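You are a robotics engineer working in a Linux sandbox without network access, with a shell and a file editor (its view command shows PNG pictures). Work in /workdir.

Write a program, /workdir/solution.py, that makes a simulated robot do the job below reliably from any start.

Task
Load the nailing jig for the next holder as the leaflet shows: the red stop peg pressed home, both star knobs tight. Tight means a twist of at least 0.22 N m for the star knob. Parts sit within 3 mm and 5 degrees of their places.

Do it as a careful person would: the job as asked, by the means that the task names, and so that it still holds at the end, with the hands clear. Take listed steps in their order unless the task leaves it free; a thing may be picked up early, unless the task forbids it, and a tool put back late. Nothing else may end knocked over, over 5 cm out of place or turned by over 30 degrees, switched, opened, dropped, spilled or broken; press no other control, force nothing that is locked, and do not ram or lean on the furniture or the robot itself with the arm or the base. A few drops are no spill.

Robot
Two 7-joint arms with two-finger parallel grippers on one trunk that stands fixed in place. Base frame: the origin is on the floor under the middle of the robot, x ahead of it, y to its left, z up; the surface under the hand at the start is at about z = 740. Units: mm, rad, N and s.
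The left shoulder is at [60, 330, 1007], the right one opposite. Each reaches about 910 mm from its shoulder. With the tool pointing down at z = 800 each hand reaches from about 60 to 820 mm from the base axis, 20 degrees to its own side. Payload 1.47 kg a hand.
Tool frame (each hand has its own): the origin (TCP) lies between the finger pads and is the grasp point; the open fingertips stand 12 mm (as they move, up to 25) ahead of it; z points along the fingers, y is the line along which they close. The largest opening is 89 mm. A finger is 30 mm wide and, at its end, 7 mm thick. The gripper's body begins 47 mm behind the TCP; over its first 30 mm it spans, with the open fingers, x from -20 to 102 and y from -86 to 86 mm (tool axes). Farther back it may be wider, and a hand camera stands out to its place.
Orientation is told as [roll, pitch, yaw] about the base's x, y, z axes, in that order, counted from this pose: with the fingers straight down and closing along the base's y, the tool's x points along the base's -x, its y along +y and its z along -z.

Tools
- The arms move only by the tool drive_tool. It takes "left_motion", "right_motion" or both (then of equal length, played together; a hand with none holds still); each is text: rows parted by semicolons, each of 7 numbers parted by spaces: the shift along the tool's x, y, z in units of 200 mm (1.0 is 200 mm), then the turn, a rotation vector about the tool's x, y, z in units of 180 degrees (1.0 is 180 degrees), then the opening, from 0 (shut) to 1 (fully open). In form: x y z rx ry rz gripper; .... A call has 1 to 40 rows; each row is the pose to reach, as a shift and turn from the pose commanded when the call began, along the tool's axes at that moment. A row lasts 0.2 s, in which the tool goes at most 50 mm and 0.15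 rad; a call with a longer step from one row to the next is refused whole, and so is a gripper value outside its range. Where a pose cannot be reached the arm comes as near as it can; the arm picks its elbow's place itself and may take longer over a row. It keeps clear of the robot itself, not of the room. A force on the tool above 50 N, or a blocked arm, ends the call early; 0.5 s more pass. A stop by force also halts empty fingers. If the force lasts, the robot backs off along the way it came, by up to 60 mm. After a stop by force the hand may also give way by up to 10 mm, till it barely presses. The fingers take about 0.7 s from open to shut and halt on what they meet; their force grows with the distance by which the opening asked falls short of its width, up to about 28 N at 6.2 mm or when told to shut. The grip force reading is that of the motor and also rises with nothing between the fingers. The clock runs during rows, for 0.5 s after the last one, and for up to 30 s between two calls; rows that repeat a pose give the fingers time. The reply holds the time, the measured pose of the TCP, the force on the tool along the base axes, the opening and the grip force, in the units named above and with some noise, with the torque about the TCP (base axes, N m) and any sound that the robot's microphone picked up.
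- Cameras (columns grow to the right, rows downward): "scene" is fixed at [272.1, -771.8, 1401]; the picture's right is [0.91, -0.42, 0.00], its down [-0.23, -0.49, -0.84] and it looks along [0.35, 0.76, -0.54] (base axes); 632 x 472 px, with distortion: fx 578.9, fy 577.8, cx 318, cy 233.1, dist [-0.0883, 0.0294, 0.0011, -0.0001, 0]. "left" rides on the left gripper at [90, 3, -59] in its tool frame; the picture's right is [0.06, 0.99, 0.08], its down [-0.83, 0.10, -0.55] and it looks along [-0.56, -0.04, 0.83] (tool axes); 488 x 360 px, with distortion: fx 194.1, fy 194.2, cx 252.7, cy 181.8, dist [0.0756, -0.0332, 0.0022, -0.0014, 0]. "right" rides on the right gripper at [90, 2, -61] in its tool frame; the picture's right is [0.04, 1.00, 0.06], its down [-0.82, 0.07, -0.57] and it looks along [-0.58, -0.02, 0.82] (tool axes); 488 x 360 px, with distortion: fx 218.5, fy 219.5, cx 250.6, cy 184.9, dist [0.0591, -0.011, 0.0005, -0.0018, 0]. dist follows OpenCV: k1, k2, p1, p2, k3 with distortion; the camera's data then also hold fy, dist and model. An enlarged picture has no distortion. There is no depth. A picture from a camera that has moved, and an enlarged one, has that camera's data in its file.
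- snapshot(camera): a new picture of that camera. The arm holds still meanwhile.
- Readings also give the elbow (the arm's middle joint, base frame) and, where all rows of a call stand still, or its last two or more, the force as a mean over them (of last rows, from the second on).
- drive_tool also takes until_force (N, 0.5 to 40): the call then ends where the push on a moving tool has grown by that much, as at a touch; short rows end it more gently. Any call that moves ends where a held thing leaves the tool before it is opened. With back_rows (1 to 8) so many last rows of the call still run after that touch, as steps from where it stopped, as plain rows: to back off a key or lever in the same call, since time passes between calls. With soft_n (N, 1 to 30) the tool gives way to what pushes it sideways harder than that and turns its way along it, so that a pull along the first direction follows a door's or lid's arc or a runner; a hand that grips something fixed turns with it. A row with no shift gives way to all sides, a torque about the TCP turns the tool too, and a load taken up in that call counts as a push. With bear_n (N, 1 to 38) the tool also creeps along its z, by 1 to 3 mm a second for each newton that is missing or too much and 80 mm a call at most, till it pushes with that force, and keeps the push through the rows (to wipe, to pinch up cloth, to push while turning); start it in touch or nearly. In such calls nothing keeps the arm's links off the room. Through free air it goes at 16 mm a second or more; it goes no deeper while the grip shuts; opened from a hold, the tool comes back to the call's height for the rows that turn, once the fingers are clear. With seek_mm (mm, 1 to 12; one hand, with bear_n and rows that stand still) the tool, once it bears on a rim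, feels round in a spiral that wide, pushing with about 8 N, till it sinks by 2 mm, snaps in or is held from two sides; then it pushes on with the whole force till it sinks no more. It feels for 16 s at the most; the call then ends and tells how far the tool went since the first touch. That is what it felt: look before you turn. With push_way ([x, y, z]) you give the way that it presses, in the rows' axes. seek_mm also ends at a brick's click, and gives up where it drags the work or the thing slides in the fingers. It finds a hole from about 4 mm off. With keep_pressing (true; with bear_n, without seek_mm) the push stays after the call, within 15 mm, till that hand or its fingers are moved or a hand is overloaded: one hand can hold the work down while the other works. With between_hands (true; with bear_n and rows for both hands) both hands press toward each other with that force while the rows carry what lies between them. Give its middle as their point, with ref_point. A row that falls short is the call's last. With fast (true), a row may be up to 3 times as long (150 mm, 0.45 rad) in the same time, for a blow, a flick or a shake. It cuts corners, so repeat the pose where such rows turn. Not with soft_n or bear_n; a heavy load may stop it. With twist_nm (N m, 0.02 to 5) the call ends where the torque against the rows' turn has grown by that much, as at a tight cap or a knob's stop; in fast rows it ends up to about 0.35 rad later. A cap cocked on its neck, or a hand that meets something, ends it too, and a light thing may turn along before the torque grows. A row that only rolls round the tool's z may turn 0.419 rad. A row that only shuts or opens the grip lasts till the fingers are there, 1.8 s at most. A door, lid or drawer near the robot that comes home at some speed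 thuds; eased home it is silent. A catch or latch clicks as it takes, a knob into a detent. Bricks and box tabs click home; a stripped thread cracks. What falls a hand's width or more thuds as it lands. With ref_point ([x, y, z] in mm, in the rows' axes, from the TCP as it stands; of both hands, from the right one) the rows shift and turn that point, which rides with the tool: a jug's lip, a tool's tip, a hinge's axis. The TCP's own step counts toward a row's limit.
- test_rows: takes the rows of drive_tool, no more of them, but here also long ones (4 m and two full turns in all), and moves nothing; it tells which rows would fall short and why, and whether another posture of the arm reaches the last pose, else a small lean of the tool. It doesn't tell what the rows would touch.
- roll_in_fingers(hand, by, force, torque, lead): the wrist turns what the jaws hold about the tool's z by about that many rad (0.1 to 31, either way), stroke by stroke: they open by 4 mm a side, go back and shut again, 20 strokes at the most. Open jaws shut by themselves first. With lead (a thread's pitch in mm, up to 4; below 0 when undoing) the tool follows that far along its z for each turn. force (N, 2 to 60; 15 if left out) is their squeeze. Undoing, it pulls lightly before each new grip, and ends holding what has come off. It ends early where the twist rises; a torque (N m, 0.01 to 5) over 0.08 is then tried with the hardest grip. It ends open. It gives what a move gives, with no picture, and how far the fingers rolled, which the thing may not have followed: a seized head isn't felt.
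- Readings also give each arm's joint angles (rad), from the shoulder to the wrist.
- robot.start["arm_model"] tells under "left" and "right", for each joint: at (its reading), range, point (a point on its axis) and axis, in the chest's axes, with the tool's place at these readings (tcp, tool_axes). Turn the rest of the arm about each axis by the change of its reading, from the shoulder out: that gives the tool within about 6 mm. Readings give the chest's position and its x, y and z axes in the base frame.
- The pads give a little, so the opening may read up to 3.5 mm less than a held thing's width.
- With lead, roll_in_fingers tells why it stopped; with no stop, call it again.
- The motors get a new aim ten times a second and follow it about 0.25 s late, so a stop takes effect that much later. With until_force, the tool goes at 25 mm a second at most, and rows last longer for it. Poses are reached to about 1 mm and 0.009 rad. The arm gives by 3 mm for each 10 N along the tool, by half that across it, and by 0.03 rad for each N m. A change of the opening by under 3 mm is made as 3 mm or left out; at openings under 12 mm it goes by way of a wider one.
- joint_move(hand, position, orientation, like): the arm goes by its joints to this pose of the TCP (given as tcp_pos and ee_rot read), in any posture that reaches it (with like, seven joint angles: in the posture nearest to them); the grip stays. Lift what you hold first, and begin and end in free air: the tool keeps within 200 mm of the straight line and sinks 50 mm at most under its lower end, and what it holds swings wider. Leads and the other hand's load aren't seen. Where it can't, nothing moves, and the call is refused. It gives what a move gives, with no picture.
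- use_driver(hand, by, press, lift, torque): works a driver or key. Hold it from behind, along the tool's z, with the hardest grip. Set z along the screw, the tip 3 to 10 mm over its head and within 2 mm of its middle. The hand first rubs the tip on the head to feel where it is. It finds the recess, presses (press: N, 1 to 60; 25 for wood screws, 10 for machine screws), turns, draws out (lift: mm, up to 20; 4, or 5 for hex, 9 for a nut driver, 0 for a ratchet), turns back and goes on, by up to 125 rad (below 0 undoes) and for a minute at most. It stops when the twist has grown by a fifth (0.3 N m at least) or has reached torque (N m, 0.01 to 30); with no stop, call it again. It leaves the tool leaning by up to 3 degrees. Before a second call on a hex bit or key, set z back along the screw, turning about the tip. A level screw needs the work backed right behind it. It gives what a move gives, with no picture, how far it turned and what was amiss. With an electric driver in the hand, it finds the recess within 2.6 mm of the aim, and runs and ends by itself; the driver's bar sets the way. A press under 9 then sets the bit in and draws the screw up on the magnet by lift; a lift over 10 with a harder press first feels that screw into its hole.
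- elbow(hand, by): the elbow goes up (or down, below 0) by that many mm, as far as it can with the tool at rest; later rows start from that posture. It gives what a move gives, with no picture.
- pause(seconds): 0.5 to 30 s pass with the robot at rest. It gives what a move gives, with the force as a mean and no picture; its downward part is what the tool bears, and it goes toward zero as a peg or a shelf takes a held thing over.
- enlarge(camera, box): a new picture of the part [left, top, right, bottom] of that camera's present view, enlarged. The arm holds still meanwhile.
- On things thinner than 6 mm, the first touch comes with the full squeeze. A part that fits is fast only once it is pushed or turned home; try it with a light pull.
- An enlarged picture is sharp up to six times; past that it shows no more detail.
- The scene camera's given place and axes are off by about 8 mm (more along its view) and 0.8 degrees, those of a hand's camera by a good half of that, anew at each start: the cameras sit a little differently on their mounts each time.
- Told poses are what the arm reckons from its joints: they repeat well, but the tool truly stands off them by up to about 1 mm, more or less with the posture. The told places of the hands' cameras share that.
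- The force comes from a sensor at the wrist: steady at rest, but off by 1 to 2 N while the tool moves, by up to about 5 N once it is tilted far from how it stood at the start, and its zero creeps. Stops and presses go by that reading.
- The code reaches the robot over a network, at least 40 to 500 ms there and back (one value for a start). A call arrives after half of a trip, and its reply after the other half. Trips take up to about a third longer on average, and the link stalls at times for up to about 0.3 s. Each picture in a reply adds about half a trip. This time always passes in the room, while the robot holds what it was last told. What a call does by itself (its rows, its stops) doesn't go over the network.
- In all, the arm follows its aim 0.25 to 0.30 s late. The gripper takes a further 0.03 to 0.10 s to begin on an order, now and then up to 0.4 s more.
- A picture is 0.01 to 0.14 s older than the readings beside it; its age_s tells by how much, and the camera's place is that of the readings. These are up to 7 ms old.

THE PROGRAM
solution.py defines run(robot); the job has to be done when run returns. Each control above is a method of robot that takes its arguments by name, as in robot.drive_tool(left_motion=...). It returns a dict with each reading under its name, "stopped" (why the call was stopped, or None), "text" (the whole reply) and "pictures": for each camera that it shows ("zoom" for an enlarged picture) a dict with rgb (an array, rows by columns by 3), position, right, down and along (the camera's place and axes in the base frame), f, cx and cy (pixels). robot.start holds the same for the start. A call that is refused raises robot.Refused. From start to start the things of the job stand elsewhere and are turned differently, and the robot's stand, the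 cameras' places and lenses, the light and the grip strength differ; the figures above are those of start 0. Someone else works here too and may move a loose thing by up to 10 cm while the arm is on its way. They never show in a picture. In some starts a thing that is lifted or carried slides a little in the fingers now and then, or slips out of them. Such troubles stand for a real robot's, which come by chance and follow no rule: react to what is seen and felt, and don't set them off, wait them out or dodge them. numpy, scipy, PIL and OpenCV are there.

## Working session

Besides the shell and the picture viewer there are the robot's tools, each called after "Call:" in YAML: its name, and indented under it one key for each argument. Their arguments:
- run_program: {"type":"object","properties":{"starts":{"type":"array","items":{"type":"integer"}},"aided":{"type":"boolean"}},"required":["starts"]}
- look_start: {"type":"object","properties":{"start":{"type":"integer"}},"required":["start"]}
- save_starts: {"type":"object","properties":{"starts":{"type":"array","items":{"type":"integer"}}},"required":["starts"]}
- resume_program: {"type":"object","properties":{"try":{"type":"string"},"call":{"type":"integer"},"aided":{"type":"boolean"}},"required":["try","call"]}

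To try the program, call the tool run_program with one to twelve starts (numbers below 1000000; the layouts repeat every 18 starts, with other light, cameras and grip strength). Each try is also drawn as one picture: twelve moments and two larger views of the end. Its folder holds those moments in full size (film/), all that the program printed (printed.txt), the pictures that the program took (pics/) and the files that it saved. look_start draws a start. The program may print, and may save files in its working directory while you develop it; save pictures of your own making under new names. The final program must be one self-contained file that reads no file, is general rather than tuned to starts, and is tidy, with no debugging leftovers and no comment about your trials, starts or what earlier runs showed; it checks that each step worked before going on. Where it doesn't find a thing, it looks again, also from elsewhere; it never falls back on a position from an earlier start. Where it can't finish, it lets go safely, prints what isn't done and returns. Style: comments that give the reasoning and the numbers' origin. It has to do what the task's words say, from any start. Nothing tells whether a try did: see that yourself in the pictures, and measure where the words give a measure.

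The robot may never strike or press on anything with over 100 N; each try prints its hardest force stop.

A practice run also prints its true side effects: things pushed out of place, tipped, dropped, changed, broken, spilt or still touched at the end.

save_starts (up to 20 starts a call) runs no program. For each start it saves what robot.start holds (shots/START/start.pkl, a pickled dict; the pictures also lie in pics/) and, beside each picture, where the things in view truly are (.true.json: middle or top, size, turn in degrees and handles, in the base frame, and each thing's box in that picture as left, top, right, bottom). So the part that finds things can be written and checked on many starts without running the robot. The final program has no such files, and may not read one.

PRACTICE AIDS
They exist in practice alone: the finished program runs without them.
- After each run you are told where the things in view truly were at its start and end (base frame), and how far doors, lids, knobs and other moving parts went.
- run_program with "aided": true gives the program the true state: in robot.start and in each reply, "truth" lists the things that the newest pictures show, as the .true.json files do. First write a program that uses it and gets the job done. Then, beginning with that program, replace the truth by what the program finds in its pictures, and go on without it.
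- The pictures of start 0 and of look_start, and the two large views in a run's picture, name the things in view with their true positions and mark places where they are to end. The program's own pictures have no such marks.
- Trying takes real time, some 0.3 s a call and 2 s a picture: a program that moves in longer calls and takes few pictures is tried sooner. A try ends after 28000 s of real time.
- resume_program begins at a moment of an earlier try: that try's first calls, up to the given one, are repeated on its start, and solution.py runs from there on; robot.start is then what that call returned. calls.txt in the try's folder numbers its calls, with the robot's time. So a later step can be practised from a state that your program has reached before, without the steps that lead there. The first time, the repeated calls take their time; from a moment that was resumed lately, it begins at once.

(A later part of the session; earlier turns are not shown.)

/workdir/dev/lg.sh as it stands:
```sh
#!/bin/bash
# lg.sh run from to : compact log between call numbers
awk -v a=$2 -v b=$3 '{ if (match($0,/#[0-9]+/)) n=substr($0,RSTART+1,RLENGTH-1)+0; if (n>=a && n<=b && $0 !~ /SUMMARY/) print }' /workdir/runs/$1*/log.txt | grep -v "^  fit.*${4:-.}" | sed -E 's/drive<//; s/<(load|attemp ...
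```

View /workdir/runs/030_start50/film.png

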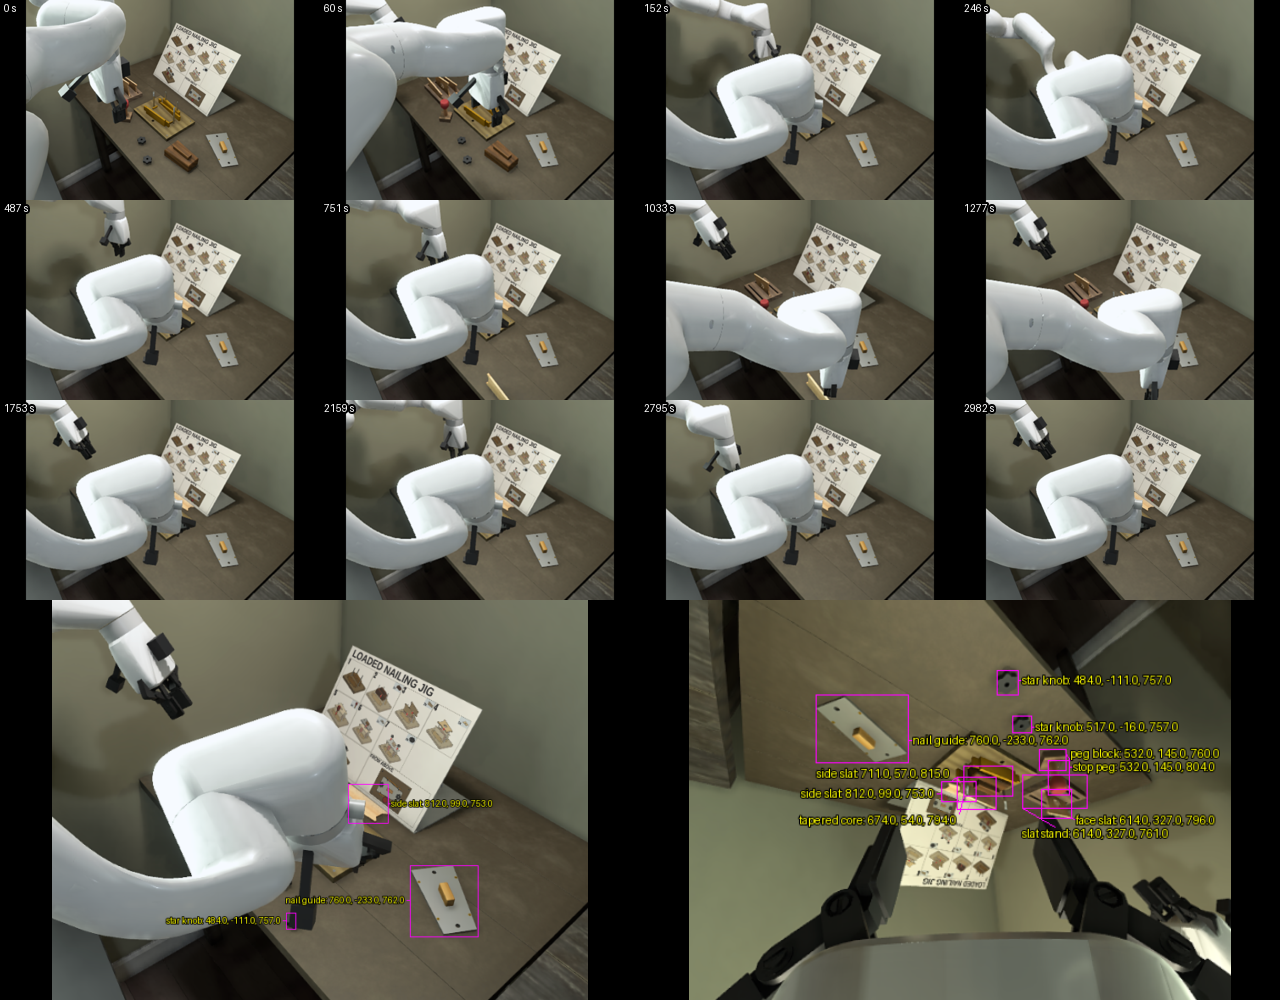

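```bash
cd /workdir/dev; W=150 ./lg.sh 030_start50 72 1000 | grep -v "go<scour" | grep -v "sight rack"
```

```text
 see #73 examine core 0.54 at [675. 54. 766.5] yaw -85.6 moved [-0.34 0.05 -0.26] [0.27 0.16 0.04] 
 EXAMINE #73 core (array([-0.21, 0.62, 0.23]), '0.3')
== step 2 seat the far side slat call #73 cpu 14
 WAY straight ('left', 'cost 1.2', 'w 7.2 op 17.2', 'tips', array([0.9, 14.6, 0.]), 'tilt 3 yaw -88') cpu 0.4
 WAY straight ('left', 'cost 0.6', 'w 7.2 op 23.2', 'tips', array([0.6, 9.6, 0.]), 'tilt 7 yaw 92') cpu 0.3
 #74 t141 r go<travel<park [676. 42.5 909.6] yaw -85.9 tilt 10.2 F [-0.2 0.3 0.2] op 45.0 
 #75 t146 r swing<travel<park<pick [450.5 -250.1 1070.1] yaw 45.0 tilt 27.8 F [0.1 0.1 0.2] op 44.3 
 #76 t152 l swing<travel<pick<fetch [656.4 338.6 898.5] yaw 91.7 tilt 7.4 F [-0.2 -0.1 0.2] op 88.7 
 #77 t153 l open_to<pick<fetch [656.5 338.2 898.6] yaw 91.8 tilt 7.4 F [-0.4 -0.1 0.1] op 22.9 
 #78 t158 l go<size_up<pick [575.4 336.1 910.3] yaw 91.8 tilt 7.4 F [-0.4 0.1 0.] op 22.9 uf8 
 #80 t160 l go<size_up<pick [656.9 337.5 898.4] yaw 91.8 tilt 7.4 F [-0.3 0.4 -0.1] op 22.9 
 see #82 sight side 0.70 at [655.8 328.4 783.] yaw 91.5 moved [-1.13 1. 0.46] [0.22 -0.05 -0.32] 
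 #83 t164 l go<take<pick [656.7 337.4 851.7] yaw 91.7 tilt 7.4 F [-0.2 0.1 -0.1] op 22.9 uf5 
 see #85 sight side 0.50 at [656.5 328.5 783.1] yaw 91.8 moved [0.07 0.13 0.79] [-0.37 0.3 0.09] 
 #86 t166 l go<take<pick [657.3 337.5 846.6] yaw 91.7 tilt 7.3 F [-0.3 0. 0.3] op 22.9 uf5 
 #87 t169 l feel<take<pick [656.9 332.8 816.5] yaw 91.8 tilt 7.3 F [-0.4 0.2 0.] op 22.9 uf5 
 #88 t171 l open_to<take<pick [657.2 332.7 816.7] yaw 91.7 tilt 7.3 F [-0.1 0.3 0.1] op 7.1 
 #89 t174 l go<pick<fetch [657.1 333.2 857.6] yaw 91.7 tilt 7.2 F [-0.3 0. -0.3] op 7.1 uf35 
 WAY placing ('left', 'cost 0.6', 'w 7.2 op 31.2', 'tips', array([0.6, 9.6, 0.]), 'tilt 0 yaw -90') cpu 0.1
 #90 t176 l go<travel<visit [657. 333.1 944.8] yaw 91.8 tilt 7.2 F [0. 0.4 -0.2] op 7.1 
 #91 RAISED joint_move [699.3328578983499, 60.986543374687486, 953.0699031625903] [706.4 90.7 955.2] it has slipped out of the fingers
Could not seat the far side slat: it has slipped out of the fingers.
 #92 t182 l recover<run [707.6 93.5 955.8] yaw -111.3 tilt 1.0 F [-0.2 0.3 -0.2] op 0.0 {'seconds': 1.5} 
 #93 t185 l go<recover [706.2 93.2 981.1] yaw -111.3 tilt 1.0 F [-0.1 0.3 0.1] op 0.0 uf10 left hand out of reach, approached as far as the arm can: r
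== step 2 seat the far side slat call #93 cpu 15
 #94 t190 l swing<travel<visit<scour [677.9 96.6 958.9] yaw 10.0 tilt 0.1 F [0. 0.1 0.1] op 0.0 
 see #105 sight side 0.24 at [851.9 360.7 777.8] yaw 92.9 moved [-6.64 6.16 2.98] [-0.09 0.32 0.26] 
 see #105 scour side 0.40 at [756.1 107.1 775.9] yaw 95.2 moved [-55.31 38.32 85.6] [75.63 64.88 63.1] 
 see #107 sight side 0.46 at [756.1 107. 776.1] yaw 95.5 moved [-0.1 -0.07 -0.14] [-0.18 -0.03 -0.35] 
 #108 t211 l swing<travel<park<visit [450. 250.1 1069.8] yaw -44.9 tilt 28.0 F [-0.3 -0.1 -0.2] op 0.0 
 #109 t217 r swing<travel<visit<review [644. 47.2 948.4] yaw -9.9 tilt 0.2 F [-0.3 0.1 -0.4] op 44.3 
 see #113 examine core 0.53 at [674.6 54.4 766.5] yaw -85.5 moved [-0.06 -0.22 0.02] [-0.18 0.07 0.04] 
 EXAMINE #113 core (array([-0.27, 0.4 , 0.25]), '0.2')
 WAY straight None cpu 0.1
 WAY roundabout ('left', 'cost 3.6', 'w 7.2 op 17.2', 'tips', array([48.8, -11.5, 0.]), 'tilt 43 yaw -93') cpu 3.9
 #114 t231 r swing<travel<park<pick [449.9 -249.8 1069.8] yaw 44.7 tilt 28.0 F [-0.1 0.2 0.] op 44.3 
 #115 t233 l swing<travel<pick<fetch [706.9 170.1 909.] yaw -93.6 tilt 42.9 F [-0.9 0.3 -0.4] op 0.0 
 #116 t235 l open_to<pick<fetch [706.5 170. 908.9] yaw -93.6 tilt 42.9 F [-0.9 0.3 -0.3] op 16.7 
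 #117 t238 l go<size_up<pick [644.7 159.8 915.4] yaw -93.6 tilt 43.0 F [-1. 0.2 -0.2] op 16.7 uf8 
 #119 t240 l go<size_up<pick [706.4 170. 908.8] yaw -93.6 tilt 42.9 F [-0.9 0.2 -0.4] op 16.7 
 see #121 sight side 0.38 at [761.6 103.3 770.4] yaw 91.9 moved [-3.74 7.93 -0.15] [-0.6 0.77 4.71] 
 #122 t246 l go<take<pick [714.6 171.5 814.3] yaw -97.1 tilt 45.4 F [-0.9 0.7 0.] op 16.7 uf5 
 see #124 sight side 0.18 at [758.5 104.7 766.1] yaw 91.3 moved [2.13 1.15 4.95] [0.97 0.66 0.01] 
Could not seat the far side slat: it is no longer where it was.
 #125 t250 l recover<run [714.6 171.3 814.4] yaw -97.1 tilt 45.4 F [-0.9 0.3 -0.1] op 16.7 {'seconds': 1.5} 
 #126 t253 l go<recover [682.3 187.6 849.2] yaw -97.1 tilt 45.4 F [-0.8 0.3 -0.2] op 16.7 uf10 
== step 2 seat the far side slat call #126 cpu 25
 #127 t254 l go<travel<visit [682.8 186.9 915.] yaw -97.1 tilt 45.4 F [-1. 0.2 -0.2] op 16.7 
 #128 t259 l swing<travel<visit<scour [686.4 119.7 958.7] yaw 12.1 tilt 0.1 F [-0.2 0.3 -0.1] op 16.7 
 #139 t272 l swing<travel<visit<scour [673.9 88. 957.8] yaw 9.1 tilt 0.0 F [-0.2 0.6 -0.1] op 16.7 
 #150 t284 l swing<travel<visit<scour [712. 220.6 959.2] yaw 21.1 tilt 0.2 F [-0.1 0.7 0.5] op 16.7 
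 #161 t303 l swing<travel<visit<survey [480. 269.4 1059.8] yaw -25.2 tilt 0.1 F [0. 0.6 0.2] op 16.7 
 see #165 find_racked side 0.87 at [569.4 326.6 781.5] yaw -88.3 moved [0.22 -0.73 0.18] [-1.58 -0.02 0.01] 
 see #165 find_racked face 0.84 at [612.6 328.6 794.8] yaw 91.7 moved [0.57 -0.52 -0.1] [0.1 -0.04 0.14] 
 #166 t308 l swing<travel<park<visit [449.8 250.2 1070.4] yaw -45.0 tilt 28.2 F [-0.8 0.8 0.1] op 16.7 
 #167 t310 r swing<travel<visit<survey [480.2 -270.4 1059.8] yaw 24.8 tilt 0.2 F [-0.1 0.5 0.1] op 44.3 
 #173 t316 r swing<travel<park<visit [450. -250.9 1069.7] yaw 44.8 tilt 28.0 F [-0.3 0. 0.2] op 44.3 
 #174 t322 l swing<travel<visit<scour [585.4 73.3 958.8] yaw 4.7 tilt 0.1 F [-0.3 0.6 0.1] op 16.7 
 see #186 sight side 0.10 at [515.2 128. 762.9] yaw 45.6 moved [-6.26 0.99 1.88] [-0.52 -0.03 -0.86] 
 #187 t342 l swing<travel<park<visit [450.1 250.1 1069.5] yaw -45.0 tilt 27.9 F [-0.5 0.5 0.] op 16.7 
 #188 t348 r swing<travel<visit<scour [673.8 -87.6 958.4] yaw -9.3 tilt 0.3 F [-0.3 0. 0.] op 44.3 
 #199 t366 r swing<travel<park<visit [450.5 -250.1 1070.1] yaw 44.7 tilt 27.9 F [-0.1 0.4 0.] op 44.3 
 #200 t372 l swing<travel<visit<scour [586.2 220.2 958.6] yaw 19.0 tilt 0.0 F [-0.3 0.7 0.2] op 16.7 
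 #211 t390 l swing<travel<park<visit [449.5 250.5 1069.8] yaw -44.8 tilt 27.9 F [-0.7 0.4 0.] op 16.7 
 #212 t397 r swing<travel<visit<scour [585. -73.1 958.8] yaw -4.8 tilt 0.1 F [-0.3 0.2 -0.2] op 44.3 
 #223 t415 r swing<travel<park<visit [449.9 -250.1 1069.8] yaw 45.0 tilt 28.1 F [-0.3 0.3 0.1] op 44.3 
 #224 t422 l swing<travel<visit<scour [717.2 315.5 958.3] yaw 29.6 tilt 0.3 F [-0.4 0.2 0.1] op 16.7 
 #235 t436 l swing<travel<visit<scour [454.5 75. 958.6] yaw -2.0 tilt 0.2 F [-0.2 0.4 0.1] op 16.7 
 see #245 scour side 0.66 at [629. 259.4 789.] yaw -1.6 moved [-7.55 149.46 35.41] [36.41 15.5 44.44] 
 see #247 sight side 0.38 at [629.2 259.6 789.1] yaw -1.6 moved [0.2 0.31 0.04] [4.4 0.2 -0.05] 
 #248 t451 l swing<travel<visit<scour [455.6 221.9 959.6] yaw 15.8 tilt 0.4 F [-0.7 1. 0.4] op 16.7 
 #259 t465 l swing<travel<visit<scour [586.4 314.3 958.6] yaw 29.3 tilt 0.3 F [-0.3 0.6 0.] op 16.7 
 see #269 scour side 0.44 at [854.1 282.6 777.3] yaw -90.5 moved [854.1 282.62 777.3] [45.74 -41.69 -84.01] 
 see #271 sight side 0.44 at [854.4 283.4 777.8] yaw -90.4 moved [-0.86 0.54 0.03] [-0.04 0.13 -0.02] 
 see #271 scour side 0.36 at [577.2 317.2 787.] yaw 90.5 moved [-32.42 -149.86 233.56] [2.63 -57.06 167.64] 
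 see #273 sight side 0.61 at [571.4 313.2 781.6] yaw 90.7 moved [-4.47 4.53 6.08] [0.36 -0.17 -0.08] 
 WAY straight None cpu 0.6
 WAY straight None cpu 0.0
 WAY roundabout None cpu 0.6
 WAY roundabout None cpu 0.6
Could not seat the far side slat: no hand can get at it as it lies.
 #274 t484 l recover<run [601.2 289.2 958.9] yaw 29.2 tilt 0.1 F [-0.3 0.6 0.2] op 16.7 {'seconds': 1.5} 
 #275 t487 l go<recover [601.6 288.9 1009.4] yaw 29.2 tilt 0.1 F [-0.3 0.5 0.3] op 16.7 uf10 
== step 2 seat the far side slat call #275 cpu 58
 #276 t489 l swing<travel<visit<survey [500.5 200.6 1059.9] yaw -0.1 tilt 0.1 F [-0.2 0.3 0.2] op 16.7 
 see #280 find_racked side 0.80 at [569. 326.5 782.4] yaw -88.3 moved [-0.07 -0.16 -0.16] [-0.24 -0.03 0.06] 
 see #280 find_racked face 0.76 at [611.7 328. 795.3] yaw 91.7 moved [0.3 -0.28 -0.36] [0.22 -0.11 -0.01] 
 #281 t500 l swing<travel<park<visit [450.2 250. 1070.3] yaw -45.2 tilt 27.9 F [-0.8 0.5 0.] op 16.7 
 #282 t507 r swing<travel<visit<survey [499.7 -199.8 1060.3] yaw 0.0 tilt 0.2 F [-0.3 0.4 0.] op 44.3 
 #288 t518 r swing<travel<park<visit [449.6 -250.2 1070.1] yaw 45.1 tilt 28.0 F [-0.5 0.3 0.4] op 44.3 
 #289 t524 l swing<travel<visit<scour [556.4 315.5 958.7] yaw 28.9 tilt 0.0 F [-0.3 0.5 0.] op 16.7 
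 #300 t538 l swing<travel<visit<scour [586.9 315.1 958.6] yaw 29.1 tilt 0.1 F [-0.1 0.4 0.3] op 16.7 
 see #310 scour side 0.39 at [567.4 371.3 787.9] yaw -87.8 moved [567.44 371.25 787.91] [71.44 -63.02 -72.33] 
 see #312 sight side 0.47 at [567.5 371.4 787.8] yaw -87.8 moved [-0.13 -0.07 -0.03] [0.16 -0.05 -0.04] 
 WAY straight None cpu 0.1
 WAY straight None cpu 2.0
 WAY roundabout ('right', 'cost 2.4', 'w 7.2 op 17.2', 'tips', array([-47.6, -7.6, 0.]), 'tilt 33 yaw 92') cpu 8.3
 WAY roundabout ('left', 'cost 1.9', 'w 7.2 op 31.2', 'tips', array([-47.6, 7.6, 0.]), 'tilt 19 yaw 91') cpu 5.8
 #313 t573 l swing<travel<park<pick [450.2 249.8 1070.] yaw -45.1 tilt 27.9 F [-0.7 0.4 0.1] op 16.7 
 #314 t576 r swing<travel<pick<fetch [569.6 231.7 912.7] yaw 92.1 tilt 33.0 F [-0.4 0.2 0.1] op 45.0 
 #315 t578 r open_to<pick<fetch [568.3 232.4 911.8] yaw 92.1 tilt 33.0 F [-0.4 0.2 -0.1] op 16.4 
 #316 t583 r go<size_up<pick [489.5 232.4 913.5] yaw 92.1 tilt 33.0 F [-0.5 0.5 0.2] op 16.4 uf8 
 #318 t585 r go<size_up<pick [569.3 232.5 912.] yaw 92.1 tilt 32.9 F [-0.5 0.3 0.4] op 16.4 
 see #320 sight side 0.51 at [571.4 314.8 782.4] yaw 91.3 moved [1.6 -0.61 -0.02] [0.7 -0.45 -2.51] 
 #321 t590 r go<take<pick [571.4 231.9 831.3] yaw 92.8 tilt 35.5 F [-0.5 0. 0.2] op 16.4 uf5 
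 see #323 sight side 0.53 at [570.7 320.3 784.7] yaw 91.6 moved [5.87 -1.45 0.49] [0.46 -0.3 -0.] 
 #324 t592 r go<take<pick [570.3 240. 828.6] yaw 92.8 tilt 35.5 F [-0.4 0. 0.1] op 16.4 uf5 
 #325 t596 r feel<take<pick [571.7 258.2 805.2] yaw 93.0 tilt 35.3 F [-0.5 0. 0.1] op 16.4 uf5 
 #326 t597 r open_to<take<pick [571.6 258. 804.8] yaw 93.0 tilt 35.3 F [-0.7 0. 0.2] op 7.1 
 #327 t600 r go<pick<fetch [571.4 257.6 845.1] yaw 93.0 tilt 35.2 F [-0.6 0.3 -0.3] op 7.1 uf35 
 WAY placing None cpu 0.0
 WAY passing ('left', 'cost 0.7', 'w 7.2 op 31.2', 'tips', array([0.3, 4.6, 0.]), 'tilt 71 yaw 90') cpu 4.1
 #328 t606 r go<travel<visit [571.8 258. 946.1] yaw 92.7 tilt 35.5 F [-0.3 0.2 -0.5] op 7.1 
 #329 RAISED joint_move [540.0, -32.144027141956705, 1014.8360355930129] [571.8 258. 946.1] it found no way there; nothing moved
 #330 t610 r swing<swing<travel<visit [576.4 99.8 974.1] yaw -175.3 tilt 46.9 F [-0.5 0.2 -0.3] op 7.1 
 #331 t613 r swing<swing<travel<visit [540. -32.5 1015.] yaw -90.6 tilt 65.8 F [-0.4 0.2 -0.2] op 7.1 
 #332 t614 r go<hand_over [540.1 -32.1 1015.4] yaw -90.2 tilt 66.0 F [-0.1 0.6 0.1] op 7.1 
 #333 t616 l open_to<hand_over [450.2 249.8 1070.] yaw -45.2 tilt 27.9 F [-0.7 0.3 -0.1] op 30.7 
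 #334 t622 l swing<hand_over [539.8 131.7 1000.6] yaw 90.1 tilt 71.0 F [-0.8 0.2 0.5] op 30.7 
 #335 t626 l go<size_up<hand_over [459.6 132.4 1000.8] yaw 90.1 tilt 71.0 F [-0.8 0.1 0.7] op 30.7 uf8 
 #337 t628 l go<size_up<hand_over [539.9 131.7 1001.1] yaw 90.1 tilt 71.0 F [-0.8 0.3 0.8] op 30.7 
 see #339 sight side 0.64 at [540.2 0.8 950.4] yaw 90.0 moved [7.77 0.75 0.15] [-0.3 -0.18 12.02] 
Could not seat the far side slat: it has slid too far for the grip that the other hand meant to take.
 #340 t632 l recover<run [539.8 131.9 1001.] yaw 90.1 tilt 71.0 F [-0.9 0.3 0.7] op 30.7 {'seconds': 1.5} 
 #341 t635 l go<recover [539.9 179.5 1017.3] yaw 90.1 tilt 71.0 F [-0.8 0. 0.7] op 30.7 uf10 
 #342 t641 l swing<travel<park<visit [450.1 249.7 1070.] yaw -45.1 tilt 28.1 F [-0.5 0.4 0.2] op 30.7 
 #343 t642 r go<travel<visit [539.7 -32. 1024.7] yaw -89.9 tilt 66.1 F [-0.6 0.1 -0.2] op 7.1 
 #344 RAISED joint_move [490.15526685541715, -370.6456848496483, 931.1078068729956] [539.7 -32. 1024.7] it found no way there; nothing moved
 #345 t645 r swing<swing<travel<visit [543.9 -201.7 973.9] yaw 179.8 tilt 51.6 F [-0.5 0. 0.] op 7.1 
 #346 t648 r swing<swing<travel<visit [489.7 -371.5 931.3] yaw 89.8 tilt 38.3 F [-0.5 0.1 0.1] op 7.1 
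 #347 t653 r go<put_down<recover [490. -371. 835.9] yaw 90.1 tilt 38.3 F [-0.5 0.3 -0.3] op 7.1 uf4 
 #348 t659 r feel<put_down<recover [490.6 -370.8 797.1] yaw 90.0 tilt 38.2 F [-1. 0.2 0.4] op 7.1 uf4 r29 TOUCH
 #349 t661 r open_to<release<put_down [490.7 -370.8 797.1] yaw 90.0 tilt 38.2 F [-0.7 0.3 0.2] op 31.6 
 #350 t663 r go<release<put_down [490.4 -395.1 828.5] yaw 90.0 tilt 38.2 F [-0.6 0.1 0.3] op 31.6 
== step 2 seat the far side slat call #350 cpu 87
 #351 t665 r go<travel<visit [489.9 -395.2 911.1] yaw 90.0 tilt 38.1 F [-0.6 0.1 0.1] op 31.6 
 #352 t670 r swing<travel<visit<scour [477.1 -292.8 958.8] yaw -25.9 tilt 0.1 F [-0.6 0.2 0.3] op 31.6 
 see #362 scour side 0.85 at [490.8 -301.5 775.6] yaw -89.6 moved [490.8 -301.49 775.62] [72.39 -67.31 -71.63] 
 see #364 sight side 0.87 at [491. -301.5 774.9] yaw -90.0 moved [0.02 -0.72 -0.18] [-0.26 -0.38 1.03] 
 WAY straight ('left', 'cost 0.2', 'w 7.2 op 23.2', 'tips', array([0.3, 4.6, 0.]), 'tilt 3 yaw -87') cpu 0.2
 WAY straight None cpu 0.0
 #365 t690 r swing<travel<park<pick [450.1 -250.4 1070.1] yaw 44.9 tilt 27.9 F [-0.6 0.3 0.] op 31.6 
 #366 t692 l swing<travel<pick<fetch [570.9 372.7 909.3] yaw -87.4 tilt 3.3 F [-0.1 0.6 0.1] op 30.7 
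 #367 t693 l open_to<pick<fetch [570.6 372.9 909.6] yaw -87.6 tilt 3.3 F [0.1 0.7 -0.1] op 22.9 
 #368 t697 l go<size_up<pick [490.7 369. 913.6] yaw -87.6 tilt 3.3 F [0.1 0.5 0.2] op 22.9 uf8 
 #370 t699 l go<size_up<pick [570.6 371.8 909.5] yaw -87.6 tilt 3.3 F [-0.4 0.5 0.2] op 22.9 
 see #372 sight side 0.29 at [567.6 370.5 787.7] yaw -87.6 moved [0.91 -0.08 -0.11] [1.45 0.24 -0.52] 
Could not seat the far side slat: it is no longer where it was.
 #373 t703 l recover<run [570.2 372. 909.5] yaw -87.6 tilt 3.3 F [-0.4 0.5 0.1] op 22.9 {'seconds': 1.5} 
 #374 t706 l go<recover [572.6 374. 960.1] yaw -87.6 tilt 3.2 F [-0.2 0.6 -0.1] op 22.9 uf10 
== step 2 seat the far side slat call #374 cpu 91
 #375 t712 l swing<travel<visit<scour [554.7 315. 958.8] yaw 29.0 tilt 0.2 F [-0.1 0.7 0.2] op 22.9 
 see #385 scour side 0.33 at [570.7 299.7 778.] yaw 91.0 moved [570.73 299.71 778.01] [-85.37 -82.38 63.59] 
 see #387 sight side 0.72 at [568.9 300. 779.5] yaw 91.0 moved [0.25 -2.01 1.29] [-0.36 0.22 -0.48] 
 WAY straight None cpu 0.0
 WAY straight ('left', 'cost 0.9', 'w 7.2 op 31.2', 'tips', array([0.3, 4.6, 0.]), 'tilt 21 yaw 90') cpu 0.2
 #388 t726 l swing<travel<pick<fetch [547.4 307.6 915.] yaw 89.9 tilt 20.4 F [-0.3 0.7 -0.3] op 22.9 
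 #389 t728 l open_to<pick<fetch [547.3 307.5 914.6] yaw 89.8 tilt 20.4 F [-0.2 0.7 -0.2] op 30.7 
 #390 t732 l go<size_up<pick [472.1 304.8 915.3] yaw 89.8 tilt 20.4 F [-0.6 0.5 0.1] op 30.7 uf8 
 #392 t734 l go<size_up<pick [548. 307.6 914.2] yaw 89.8 tilt 20.3 F [-0.6 0.4 0.] op 30.7 
< truncated lines 162-192 >
... 0.2 0.1] op 31.6 
 see #561 scour side 0.35 at [720.5 -264.2 788.5] yaw 62.3 moved [720.46 -264.2 788.51] [54.67 37.19 53.52] 
 see #563 sight side 0.15 at [719.7 -265.3 788.7] yaw 63.4 moved [-1.29 0.19 -0.06] [0.93 0.18 2.05] 
 #564 t971 r swing<travel<visit<scour [585.7 -220.2 958.5] yaw -19.0 tilt 0.2 F [-0.9 0.1 -0.7] op 31.6 
 #575 t984 r swing<travel<visit<scour [454.7 -220.5 958.7] yaw -15.5 tilt 0.1 F [-1.5 0.1 -0.1] op 31.6 
 see #585 scour side 0.69 at [555.2 -448.3 779.6] yaw 3.1 moved [555.23 -448.25 779.64] [79.65 5.77 -0.41] 
 see #587 sight side 0.24 at [555.6 -448.1 779.6] yaw 3.2 moved [0.33 0.04 -0.18] [-0.5 0.04 0.08] 
 #588 t999 r swing<travel<visit<scour [711.8 -220.5 958.9] yaw -20.9 tilt 0.3 F [-0.9 0.1 -0.6] op 31.6 
 see #598 scour side 0.43 at [811.9 -459.1 784.2] yaw 10.0 moved [811.87 -459.12 784.2] [-0.5 -1.88 9.99] 
 see #599 sight side 0.18 at [811.3 -459.3 784.] yaw 10.0 moved [-0.61 -0.08 -0.14] [0.07 -0.25 0.03] 
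 #600 t1014 r swing<travel<visit<scour [587.2 -366.1 959.4] yaw -34.9 tilt 0.4 F [-1.2 0. -0.4] op 31.6 
 see #611 sight side 0.08 at [796.1 -459.5 783.2] yaw 8.0 moved [6.71 -1.05 -0.68] [0.15 0.32 -0.19] 
 see #611 scour side 0.35 at [479.6 -453. 779.1] yaw 4.6 moved [-312.41 50.45 -8.8] [-107.55 3.5 -2.07] 
 see #613 sight side 0.31 at [479.8 -452.8 779.2] yaw 4.4 moved [0.23 -0.08 0.11] [-0.38 0.17 -0.14] 
 #614 t1033 r swing<travel<visit<scour [458.3 -365.9 958.9] yaw -36.1 tilt 0.2 F [-0.9 0.1 -0.4] op 31.6 
 see #624 scour side 0.35 at [475.3 -530.2 783.6] yaw 98.1 moved [475.26 -530.23 783.58] [116. 133.59 6.33] 
 see #626 sight side 0.50 at [476.9 -532.6 785.8] yaw 98.1 moved [-2.52 1.52 -2.12] [-3.1 -0.25 -0.] 
 WAY straight None cpu 0.1
 WAY straight None cpu 0.1
 WAY roundabout ('right', 'cost 2.0', 'w 7.2 op 31.2', 'tips', array([0.9, -14.6, 0.]), 'tilt 4 yaw -90') cpu 7.9
 WAY roundabout ('right', 'cost 2.7', 'w 49.4 op 73.4', 'tips', array([45. , 0. , -5.6]), 'tilt 8 yaw -82') cpu 6.6
 #627 t1063 r swing<travel<pick<fetch [463.2 -489.2 911.4] yaw -82.1 tilt 8.0 F [-1.1 0. 0.] op 31.6 
 #628 t1065 r open_to<pick<fetch [463.2 -489.2 911.5] yaw -82.0 tilt 8.0 F [-0.9 0.2 -0.3] op 72.8 
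 see #630 sight side 0.25 at [475.4 -531.8 785.7] yaw 98.0 moved [0.99 1.43 0.07] [-0.12 0.33 -0.04] 
Could not seat the far side slat: it is no longer where it was.
 #631 t1068 l recover<run [450.2 250.1 1069.9] yaw -45.3 tilt 28.1 F [-0.2 0.4 0.2] op 30.7 {'seconds': 1.5} 
 #632 t1071 r go<recover [456.7 -489.9 961.3] yaw -82.0 tilt 8.0 F [-1.1 0.2 -0.4] op 72.8 uf10 
== step 2 seat the far side slat call #632 cpu 165
 #633 t1073 r swing<travel<visit<scour [464.5 -419.6 959.] yaw -43.6 tilt 0.2 F [-1.1 -0.3 -0.2] op 72.8 
 #644 t1089 r swing<travel<visit<scour [457.9 -367. 958.8] yaw -36.3 tilt 0.1 F [-0.9 0. -0.7] op 72.8 
 see #654 scour side 0.36 at [475. -529.6 784.9] yaw 98.0 moved [475.03 -529.55 784.88] [-4.01 -5.16 97.9] 
 see #655 sight side 0.46 at [476. -531.7 789.4] yaw 98.0 moved [-2.21 -1.1 4.49] [-2.28 0.75 0.05] 
 WAY straight None cpu 0.0
 WAY straight None cpu 0.1
 WAY roundabout ('right', 'cost 0.1', 'w 7.2 op 31.2', 'tips', array([0.3, -4.6, 0.]), 'tilt 4 yaw -90') cpu 8.0
 WAY roundabout ('right', 'cost 2.9', 'w 49.4 op 73.4', 'tips', array([45. , 0. , -5.6]), 'tilt 13 yaw 97') cpu 8.9
 #656 t1122 r swing<travel<pick<fetch [491.3 -297.9 901.2] yaw -89.8 tilt 3.6 F [-1. 0. -0.6] op 72.8 
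 #657 t1124 r open_to<pick<fetch [491.2 -298.2 902.2] yaw -89.8 tilt 3.6 F [-1.1 0. -0.5] op 30.7 
 #658 t1128 r go<size_up<pick [410.6 -298.2 909.3] yaw -89.8 tilt 3.6 F [-1.1 -0.1 -0.6] op 30.7 uf8 
 #660 t1130 r go<size_up<pick [491.5 -297.8 902.2] yaw -89.8 tilt 3.6 F [-1.1 -0.1 -0.1] op 30.7 
 see #662 sight side 0.80 at [490.3 -301.9 775.6] yaw -89.6 moved [0.43 -0.69 -0.63] [0.24 -0.4 1.02] 
 #663 t1135 r go<take<pick [490.4 -299.9 839.4] yaw -89.7 tilt 2.8 F [-1.2 0. -0.3] op 30.7 uf5 
 see #665 sight side 0.74 at [490.2 -302.4 775.7] yaw -89.5 moved [0.46 -0.13 -0.19] [-0.58 -0.04 -0.03] 
 #666 t1137 r go<take<pick [490.5 -301.2 834.5] yaw -89.7 tilt 2.5 F [-0.9 0. -0.5] op 30.7 uf5 
 #667 t1141 r feel<take<pick [489.9 -301.7 804.7] yaw -89.5 tilt 2.7 F [-1.3 -0.1 -0.5] op 30.7 uf5 
 #668 t1142 r open_to<take<pick [489.7 -301.8 804.7] yaw -89.5 tilt 2.7 F [-1.2 0. -0.1] op 7.1 
 #669 t1145 r go<pick<fetch [490.8 -302. 845.5] yaw -89.6 tilt 2.7 F [-1.1 -0.1 -0.9] op 7.1 uf35 
 WAY placing None cpu 0.0
 WAY passing ('left', 'cost 2.3', 'w 7.2 op 31.2', 'tips', array([0.9, 14.6, 0.]), 'tilt 79 yaw 90') cpu 3.5
 #670 t1150 r go<travel<visit [490.2 -301.2 940.1] yaw -89.5 tilt 2.7 F [-1.4 0. -0.9] op 7.1 
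 #671 t1152 r go<travel<visit [490.1 -301.7 1007.9] yaw -89.5 tilt 2.7 F [-1.2 0. -0.9] op 7.1 
 #672 t1155 r swing<travel<visit<hand_over [540. -29.1 1026.] yaw -86.8 tilt 88.0 F [-1.2 0. -0.6] op 7.1 
 #673 t1156 r go<hand_over [540. -28.8 958.5] yaw -86.3 tilt 88.0 F [-1. -0.2 -0.4] op 7.1 
 #674 t1158 l open_to<hand_over [450.1 250.1 1070.] yaw -45.3 tilt 28.1 F [-0.2 0.4 0.1] op 30.7 
 #675 t1164 l swing<hand_over [539.6 146.7 983.8] yaw 89.3 tilt 79.1 F [-0.5 0.1 0.9] op 30.7 
 #676 t1168 l go<size_up<hand_over [460.1 147. 983.4] yaw 89.5 tilt 79.1 F [-0.4 0.1 0.9] op 30.7 uf8 
 #678 t1170 l go<size_up<hand_over [540. 146. 983.3] yaw 89.6 tilt 79.1 F [-0.3 0.3 0.8] op 30.7 
 see #680 sight side 0.54 at [540.2 -1.4 957.8] yaw 91.5 moved [0.34 -1.63 0.23] [-0.26 0.23 -0.8] 
 #681 t1176 l go<take<hand_over [539.5 71.7 967.8] yaw 90.8 tilt 80.0 F [-0.4 0.2 1.] op 30.7 uf5 
 see #683 sight side 0.65 at [540.1 -0.2 958.3] yaw 92.4 moved [-0.4 1.21 -0.09] [0.27 0.06 -0.05] 
 #684 t1178 l go<take<hand_over [540.2 68.4 968.] yaw 90.7 tilt 80.0 F [-0.6 0.3 0.8] op 30.7 uf5 
 #685 t1181 l feel<take<hand_over [539.4 38.5 962.8] yaw 90.7 tilt 80.0 F [-0.6 0.2 1.1] op 30.7 uf5 
 #686 t1183 l open_to<take<hand_over [539.3 38.6 962.7] yaw 90.5 tilt 80.0 F [-0.2 0.3 1.2] op 7.1 
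 #687 t1184 r open_to<release<hand_over [539.9 -28.8 958.7] yaw -88.1 tilt 88.0 F [-1. 0.1 -0.6] op 21.1 
 #688 t1186 r go<release<hand_over [540.2 -70. 959.7] yaw -88.1 tilt 87.9 F [-0.9 0.1 -0.6] op 21.1 
 #689 t1188 r go<hand_over [540. -138.9 962.6] yaw -88.3 tilt 87.9 F [-1.1 -0.1 -0.6] op 21.1 
 WAY placing ('left', 'cost 2.3', 'w 7.2 op 31.2', 'tips', array([0.9, 14.6, 0.]), 'tilt 10 yaw -90') cpu 0.1
 #690 t1195 r swing<travel<park<visit [449.8 -249.6 1070.1] yaw 45.0 tilt 27.9 F [-1.1 0. -0.6] op 21.1 
 #691 t1196 l go<travel<visit [539.5 38.6 991.3] yaw 90.8 tilt 79.9 F [-0.4 0.3 0.7] op 7.1 
 #692 RAISED joint_move [706.8566204407417, 62.57767321904331, 986.6697499339836] [539.5 38.6 991.3] it found no way there; nothing moved
 #693 t1200 l swing<swing<travel<visit [617.4 14.7 992.2] yaw 161.8 tilt 51.1 F [0. 0.1 0.5] op 7.1 
 #694 RAISED joint_move [706.8566204407417, 62.57767321904331, 986.6697499339836] [617.4 14.7 992.2] it found no way there; nothing moved
 #695 t1203 l swing<swing<swing<travel [660.5 30. 979.5] yaw -150.2 tilt 30.1 F [0.2 0.3 0.3] op 7.1 
 #696 RAISED joint_move [706.8566204407417, 62.57767321904331, 986.6697499339836] [660.5 30. 979.5] it found no way there; nothing moved
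 #697 t1205 l swing<swing<swing<swing [685.2 45. 979.6] yaw -119.5 tilt 19.6 F [0. 0.3 0.] op 7.1 
 #698 t1206 l swing<swing<swing<swing [707. 62.3 986.6] yaw -90.2 tilt 10.0 F [0. 0.4 0.1] op 7.1 
 see #702 measure side 0.51 at [706.8 59.1 943.2] yaw -90.0 moved [-1.51 -4.48 0.2] [0.18 0.19 0.43] 
 #703 t1212 l go<lower [711.1 59.3 947.7] yaw -90.8 tilt 9.4 F [0.2 0.7 0.3] op 7.1 uf5 
 #704 t1215 l go<lower [710.4 59.1 889.6] yaw -90.8 tilt 9.5 F [0.3 0.5 0.] op 7.1 uf5 
 see #708 measure side 0.59 at [709.8 56.4 846.6] yaw -90.8 moved [-0.08 0.35 0.13] [-0.29 -0.18 -0.06] 
 #709 t1219 l go<lower [710.5 59.1 889.8] yaw -90.3 tilt 9.5 F [0.1 0.4 0.] op 7.1 uf5 
 #710 t1226 l feel<lower [711. 59.1 853.] yaw -90.4 tilt 9.5 F [0. 1. 0.8] op 7.1 uf5 r28 TOUCH
 #711 t1227 l open_to<release [711. 59.1 852.9] yaw -90.4 tilt 9.5 F [0.2 0.6 0.3] op 31.3 
 #712 t1229 l go<release [711.1 65.3 892.3] yaw -90.4 tilt 9.5 F [0. 0.8 0.3] op 31.3 
 see #716 examine side 0.63 at [710.7 55.8 809.1] yaw -90.2 moved [0.41 -0.72 0.18] [0.05 0.14 0.12] 
 EXAMINE #716 far side slat (array([0.2 , 0.54, -0.4]), '0.3')
== step 3 seat the near side slat call #716 cpu 198
 WAY straight None cpu 0.1
 WAY roundabout ('right', 'cost 0.2', 'w 53.3 op 77.3', 'tips', array([14. , 0. , -5.6]), 'tilt 8 yaw -82') cpu 5.6
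 #717 t1239 l go<travel<park [710.4 66.2 909.] yaw -90.4 tilt 9.5 F [-0.1 0.5 0.3] op 31.3 
 #718 t1242 l swing<travel<park<pick [449.7 249.8 1070.1] yaw -45.2 tilt 27.8 F [-0.3 0.5 0.1] op 31.3 
 #719 t1248 r swing<travel<pick<fetch [467. -518.5 910.8] yaw -82.0 tilt 8.1 F [-1.1 0.1 -0.5] op 21.1 
 #720 t1249 r open_to<pick<fetch [467. -518.6 910.8] yaw -82.0 tilt 8.1 F [-0.9 0.1 -0.5] op 77.2 
 see #722 sight side 0.31 at [475.3 -531.6 789.5] yaw 98.0 moved [0.17 0.63 0.12] [0.14 0.08 0.04] 
Could not seat the near side slat: it is no longer where it was.
 #723 t1253 l recover<run [449.8 249.9 1070.] yaw -45.2 tilt 27.8 F [-0.1 0.4 0.] op 31.3 {'seconds': 1.5} 
 #724 t1256 r go<recover [459.6 -519.5 960.] yaw -82.0 tilt 8.1 F [-1.1 -0.3 -0.8] op 77.2 uf10 
== step 3 seat the near side slat call #724 cpu 204
 #725 t1258 r swing<travel<visit<scour [464. -419.3 958.4] yaw -43.4 tilt 0.2 F [-1.2 -0.1 -0.7] op 77.2 
 see #737 sight side 0.40 at [471.9 -493.1 792.8] yaw 97.8 moved [-0. -0.52 -0.33] [-4.42 0.3 -0.05] 
 #738 t1275 r swing<travel<visit<scour [457.9 -367.2 958.3] yaw -36.2 tilt 0.3 F [-1.1 -0.2 -0.6] op 77.2 
 see #749 sight side 0.26 at [474.8 -523.9 782.1] yaw 99.0 moved [-0.31 -0.95 -0.44] [-0.43 -0.96 0.58] 
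 #750 t1291 r swing<travel<visit<scour [587.9 -365.5 957.9] yaw -35.0 tilt 0.1 F [-0.9 -0.1 -0.5] op 77.2 
 see #760 scour side 0.36 at [489.2 -454.2 775.2] yaw 4.0 moved [-121.82 37.14 -8.2] [73.88 -0.82 -4.59] 
 see #762 sight side 0.30 at [489.1 -453.9 775.1] yaw 4.0 moved [-0.04 -0.02 -0.28] [-0.15 -0.02 0.21] 
 see #763 sight side 0.21 at [751.3 -435.1 778.4] yaw 4.9 moved [-0.07 -0.04 0.43] [1.31 -0.19 0.01] 
 #764 t1311 r swing<travel<park<visit [449.5 -249.8 1069.7] yaw 45.1 tilt 27.9 F [-1.3 -0.4 -0.6] op 77.2 
 #765 t1318 l swing<travel<visit<survey [539.7 120.8 1060.] yaw 20.1 tilt 0.3 F [0.1 0.4 0.4] op 31.3 
 see #769 find_racked face 0.69 at [612. 327.7 795.5] yaw 92.3 moved [0.41 -0.49 -0.13] [0.18 0.1 0.13] 
 #770 t1327 l swing<travel<park<visit [449.8 250.3 1069.6] yaw -45.2 tilt 28.0 F [-0.3 0.3 0.1] op 31.3 
 #771 t1333 r swing<travel<visit<survey [539.8 -120.1 1059.7] yaw -20.0 tilt 0.1 F [-1. -0.1 -0.5] op 77.2 
 #777 t1339 r swing<travel<visit<scour [717.1 -367.3 957.7] yaw -33.9 tilt 0.2 F [-1.2 -0.1 -0.6] op 77.2 
 see #789 sight side 0.22 at [839.5 -457.7 782.8] yaw 7.9 moved [-0.41 0.04 0.6] [-0.15 -0.28 0.07] 
 #790 t1355 r swing<travel<visit<scour [455.4 -220.8 958.1] yaw -15.9 tilt 0.1 F [-1.1 -0.1 -0.5] op 77.2 
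 #801 t1368 r swing<travel<visit<scour [586.2 -220. 958.5] yaw -18.8 tilt 0.2 F [-0.8 0.2 -0.5] op 77.2 
 #812 t1381 r swing<travel<visit<scour [712.1 -219.9 957.8] yaw -20.8 tilt 0.3 F [-1. 0.1 -0.6] op 77.2 
 #823 t1395 r swing<travel<visit<scour [454.4 -75. 958.1] yaw 1.8 tilt 0.2 F [-1.1 -0.2 -0.6] op 77.2 
 #834 t1408 r swing<travel<visit<scour [585. -73.8 957.7] yaw -4.7 tilt 0.3 F [-1.1 -0.1 -0.7] op 77.2 
 #845 t1420 r swing<travel<visit<scour [674.1 -88. 958.7] yaw -8.9 tilt 0.1 F [-0.9 -0.1 -0.6] op 77.2 
 #856 t1437 r swing<travel<park<visit [449.9 -249.9 1069.9] yaw 45.1 tilt 27.9 F [-1.3 -0.1 -0.7] op 77.2 
 #857 t1444 l swing<travel<visit<scour [455.4 75.3 958.] yaw -1.6 tilt 0.2 F [-0.1 0.2 0.1] op 31.3 
 #868 t1457 l swing<travel<visit<scour [585.3 73.9 957.3] yaw 4.7 tilt 0.3 F [0.2 0.1 -0.1] op 31.3 
 see #880 sight side 0.15 at [494.1 175.1 771.1] yaw -42.0 moved [-0.38 0.15 0.09] [-0.09 -1.18 -0.02] 
 #881 t1471 l swing<travel<visit<scour [674.5 87.7 957.7] yaw 9.0 tilt 0.2 F [0.2 0.3 0.] op 31.3 
 see #891 scour side 0.34 at [690.5 70.1 822.9] yaw -93.9 moved [690.51 70.06 822.93] [9.78 -29.5 -89.22] 
 see #893 sight side 0.36 at [689.3 69.2 824.3] yaw -93.8 moved [1.21 -0.51 1.54] [0.2 0.18 0.] 
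 #894 t1486 l swing<travel<visit<scour [455.4 221.3 958.1] yaw 15.8 tilt 0.2 F [-0.1 0.3 0.3] op 31.3 
 see #904 scour side 0.72 at [622.9 147.5 760.8] yaw -178.6 moved [77.19 -66.57 -0.77] [2.19 -12.65 133.48] 
 see #906 sight side 0.64 at [627.9 146.7 757.] yaw -179.0 moved [-4.89 -1.9 3.51] [1.62 -0.25 0.37] 
 WAY straight None cpu 0.1
 WAY roundabout None cpu 0.1
Could not seat the near side slat: no hand can get at it as it lies.
 #907 t1501 l recover<run [463.8 191.9 958.] yaw 15.7 tilt 0.1 F [-0.1 0. 0.1] op 31.3 {'seconds': 1.5} 
 #908 t1504 l go<recover [463.3 192. 1008.5] yaw 15.7 tilt 0.2 F [0. 0.1 -0.1] op 31.3 uf10 
== step 3 seat the near side slat call #908 cpu 249
 #909 t1506 l swing<travel<visit<scour [613.7 143.2 958.5] yaw 12.4 tilt 0.2 F [0. 0.2 0.2] op 31.3 
 #920 t1519 l swing<travel<visit<scour [585.1 74.1 958.4] yaw 4.8 tilt 0.2 F [-0.1 0. 0.4] op 31.3 
 see #930 scour side 0.37 at [647.3 47.7 780.8] yaw -88.6 moved [-168.96 -6.84 -17.77] [27.14 -42.63 -124.87] 
 see #932 sight side 0.36 at [647.3 47.6 780.8] yaw -88.8 moved [0.18 0.06 -0.01] [0.02 0.01 0.26] 
 #933 t1535 l swing<travel<visit<scour [586.3 219.8 958.1] yaw 18.8 tilt 0.3 F [-0.1 0.4 0.] op 31.3 
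 #944 t1556 l swing<travel<visit<survey [480.1 270.4 1060.3] yaw -25.0 tilt 0.1 F [0.1 0.4 -0.2] op 31.3 
 see #948 find_racked face 0.82 at [612.9 328.8 795.] yaw 92.0 moved [0.36 -0.43 0.02] [0.42 0.01 0.16] 
 #949 t1561 l swing<travel<park<visit [449.8 250.5 1070.8] yaw -45.0 tilt 28.2 F [-0.5 0.3 0.] op 31.3 
 #950 t1563 r swing<travel<visit<survey [480.1 -270.3 1060.2] yaw 25.0 tilt 0.2 F [-0.8 0.3 -0.6] op 77.2 
 #956 t1568 r swing<travel<park<visit [450.1 -250.1 1069.9] yaw 45.0 tilt 27.8 F [-1.2 0.3 -0.5] op 77.2 
 #957 t1575 l swing<travel<visit<scour [674. 88.5 959.] yaw 9.2 tilt 0.2 F [-0.2 0.2 0.3] op 31.3 
 #968 t1587 l swing<travel<visit<scour [711.8 221.9 958.8] yaw 21.2 tilt 0.2 F [-0.4 0.6 0.3] op 31.3 
 see #978 scour side 0.43 at [802.5 101.8 760.5] yaw 102.4 moved [-266.16 158.19 13.72] [-3.51 0.48 -13.54] 
 see #980 sight side 0.48 at [802.3 101.1 761.] yaw 102.3 moved [-0.65 -0.31 -0.51] [1.56 -0.16 0.11] 
 WAY straight None cpu 0.1
 WAY roundabout None cpu 2.7
Could not seat the near side slat: no hand can get at it as it lies.
 #981 t1606 l recover<run [722.3 192.7 958.5] yaw 21.0 tilt 0.1 F [0.1 0.2 0.1] op 31.3 {'seconds': 1.5} 
 #982 t1609 l go<recover [722.2 192.9 1008.2] yaw 21.0 tilt 0.3 F [-0.1 0.4 0.2] op 31.3 uf10 
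== step 3 seat the near side slat call #982 cpu 269
 #983 t1611 l swing<travel<visit<scour [687.3 116.1 958.5] yaw 11.8 tilt 0.2 F [0.1 0. 0.] op 31.3 
 #994 t1623 l swing<travel<visit<scour [673.3 88.5 958.1] yaw 9.2 tilt 0.2 F [-0.1 0.6 0.5] op 31.3 
```

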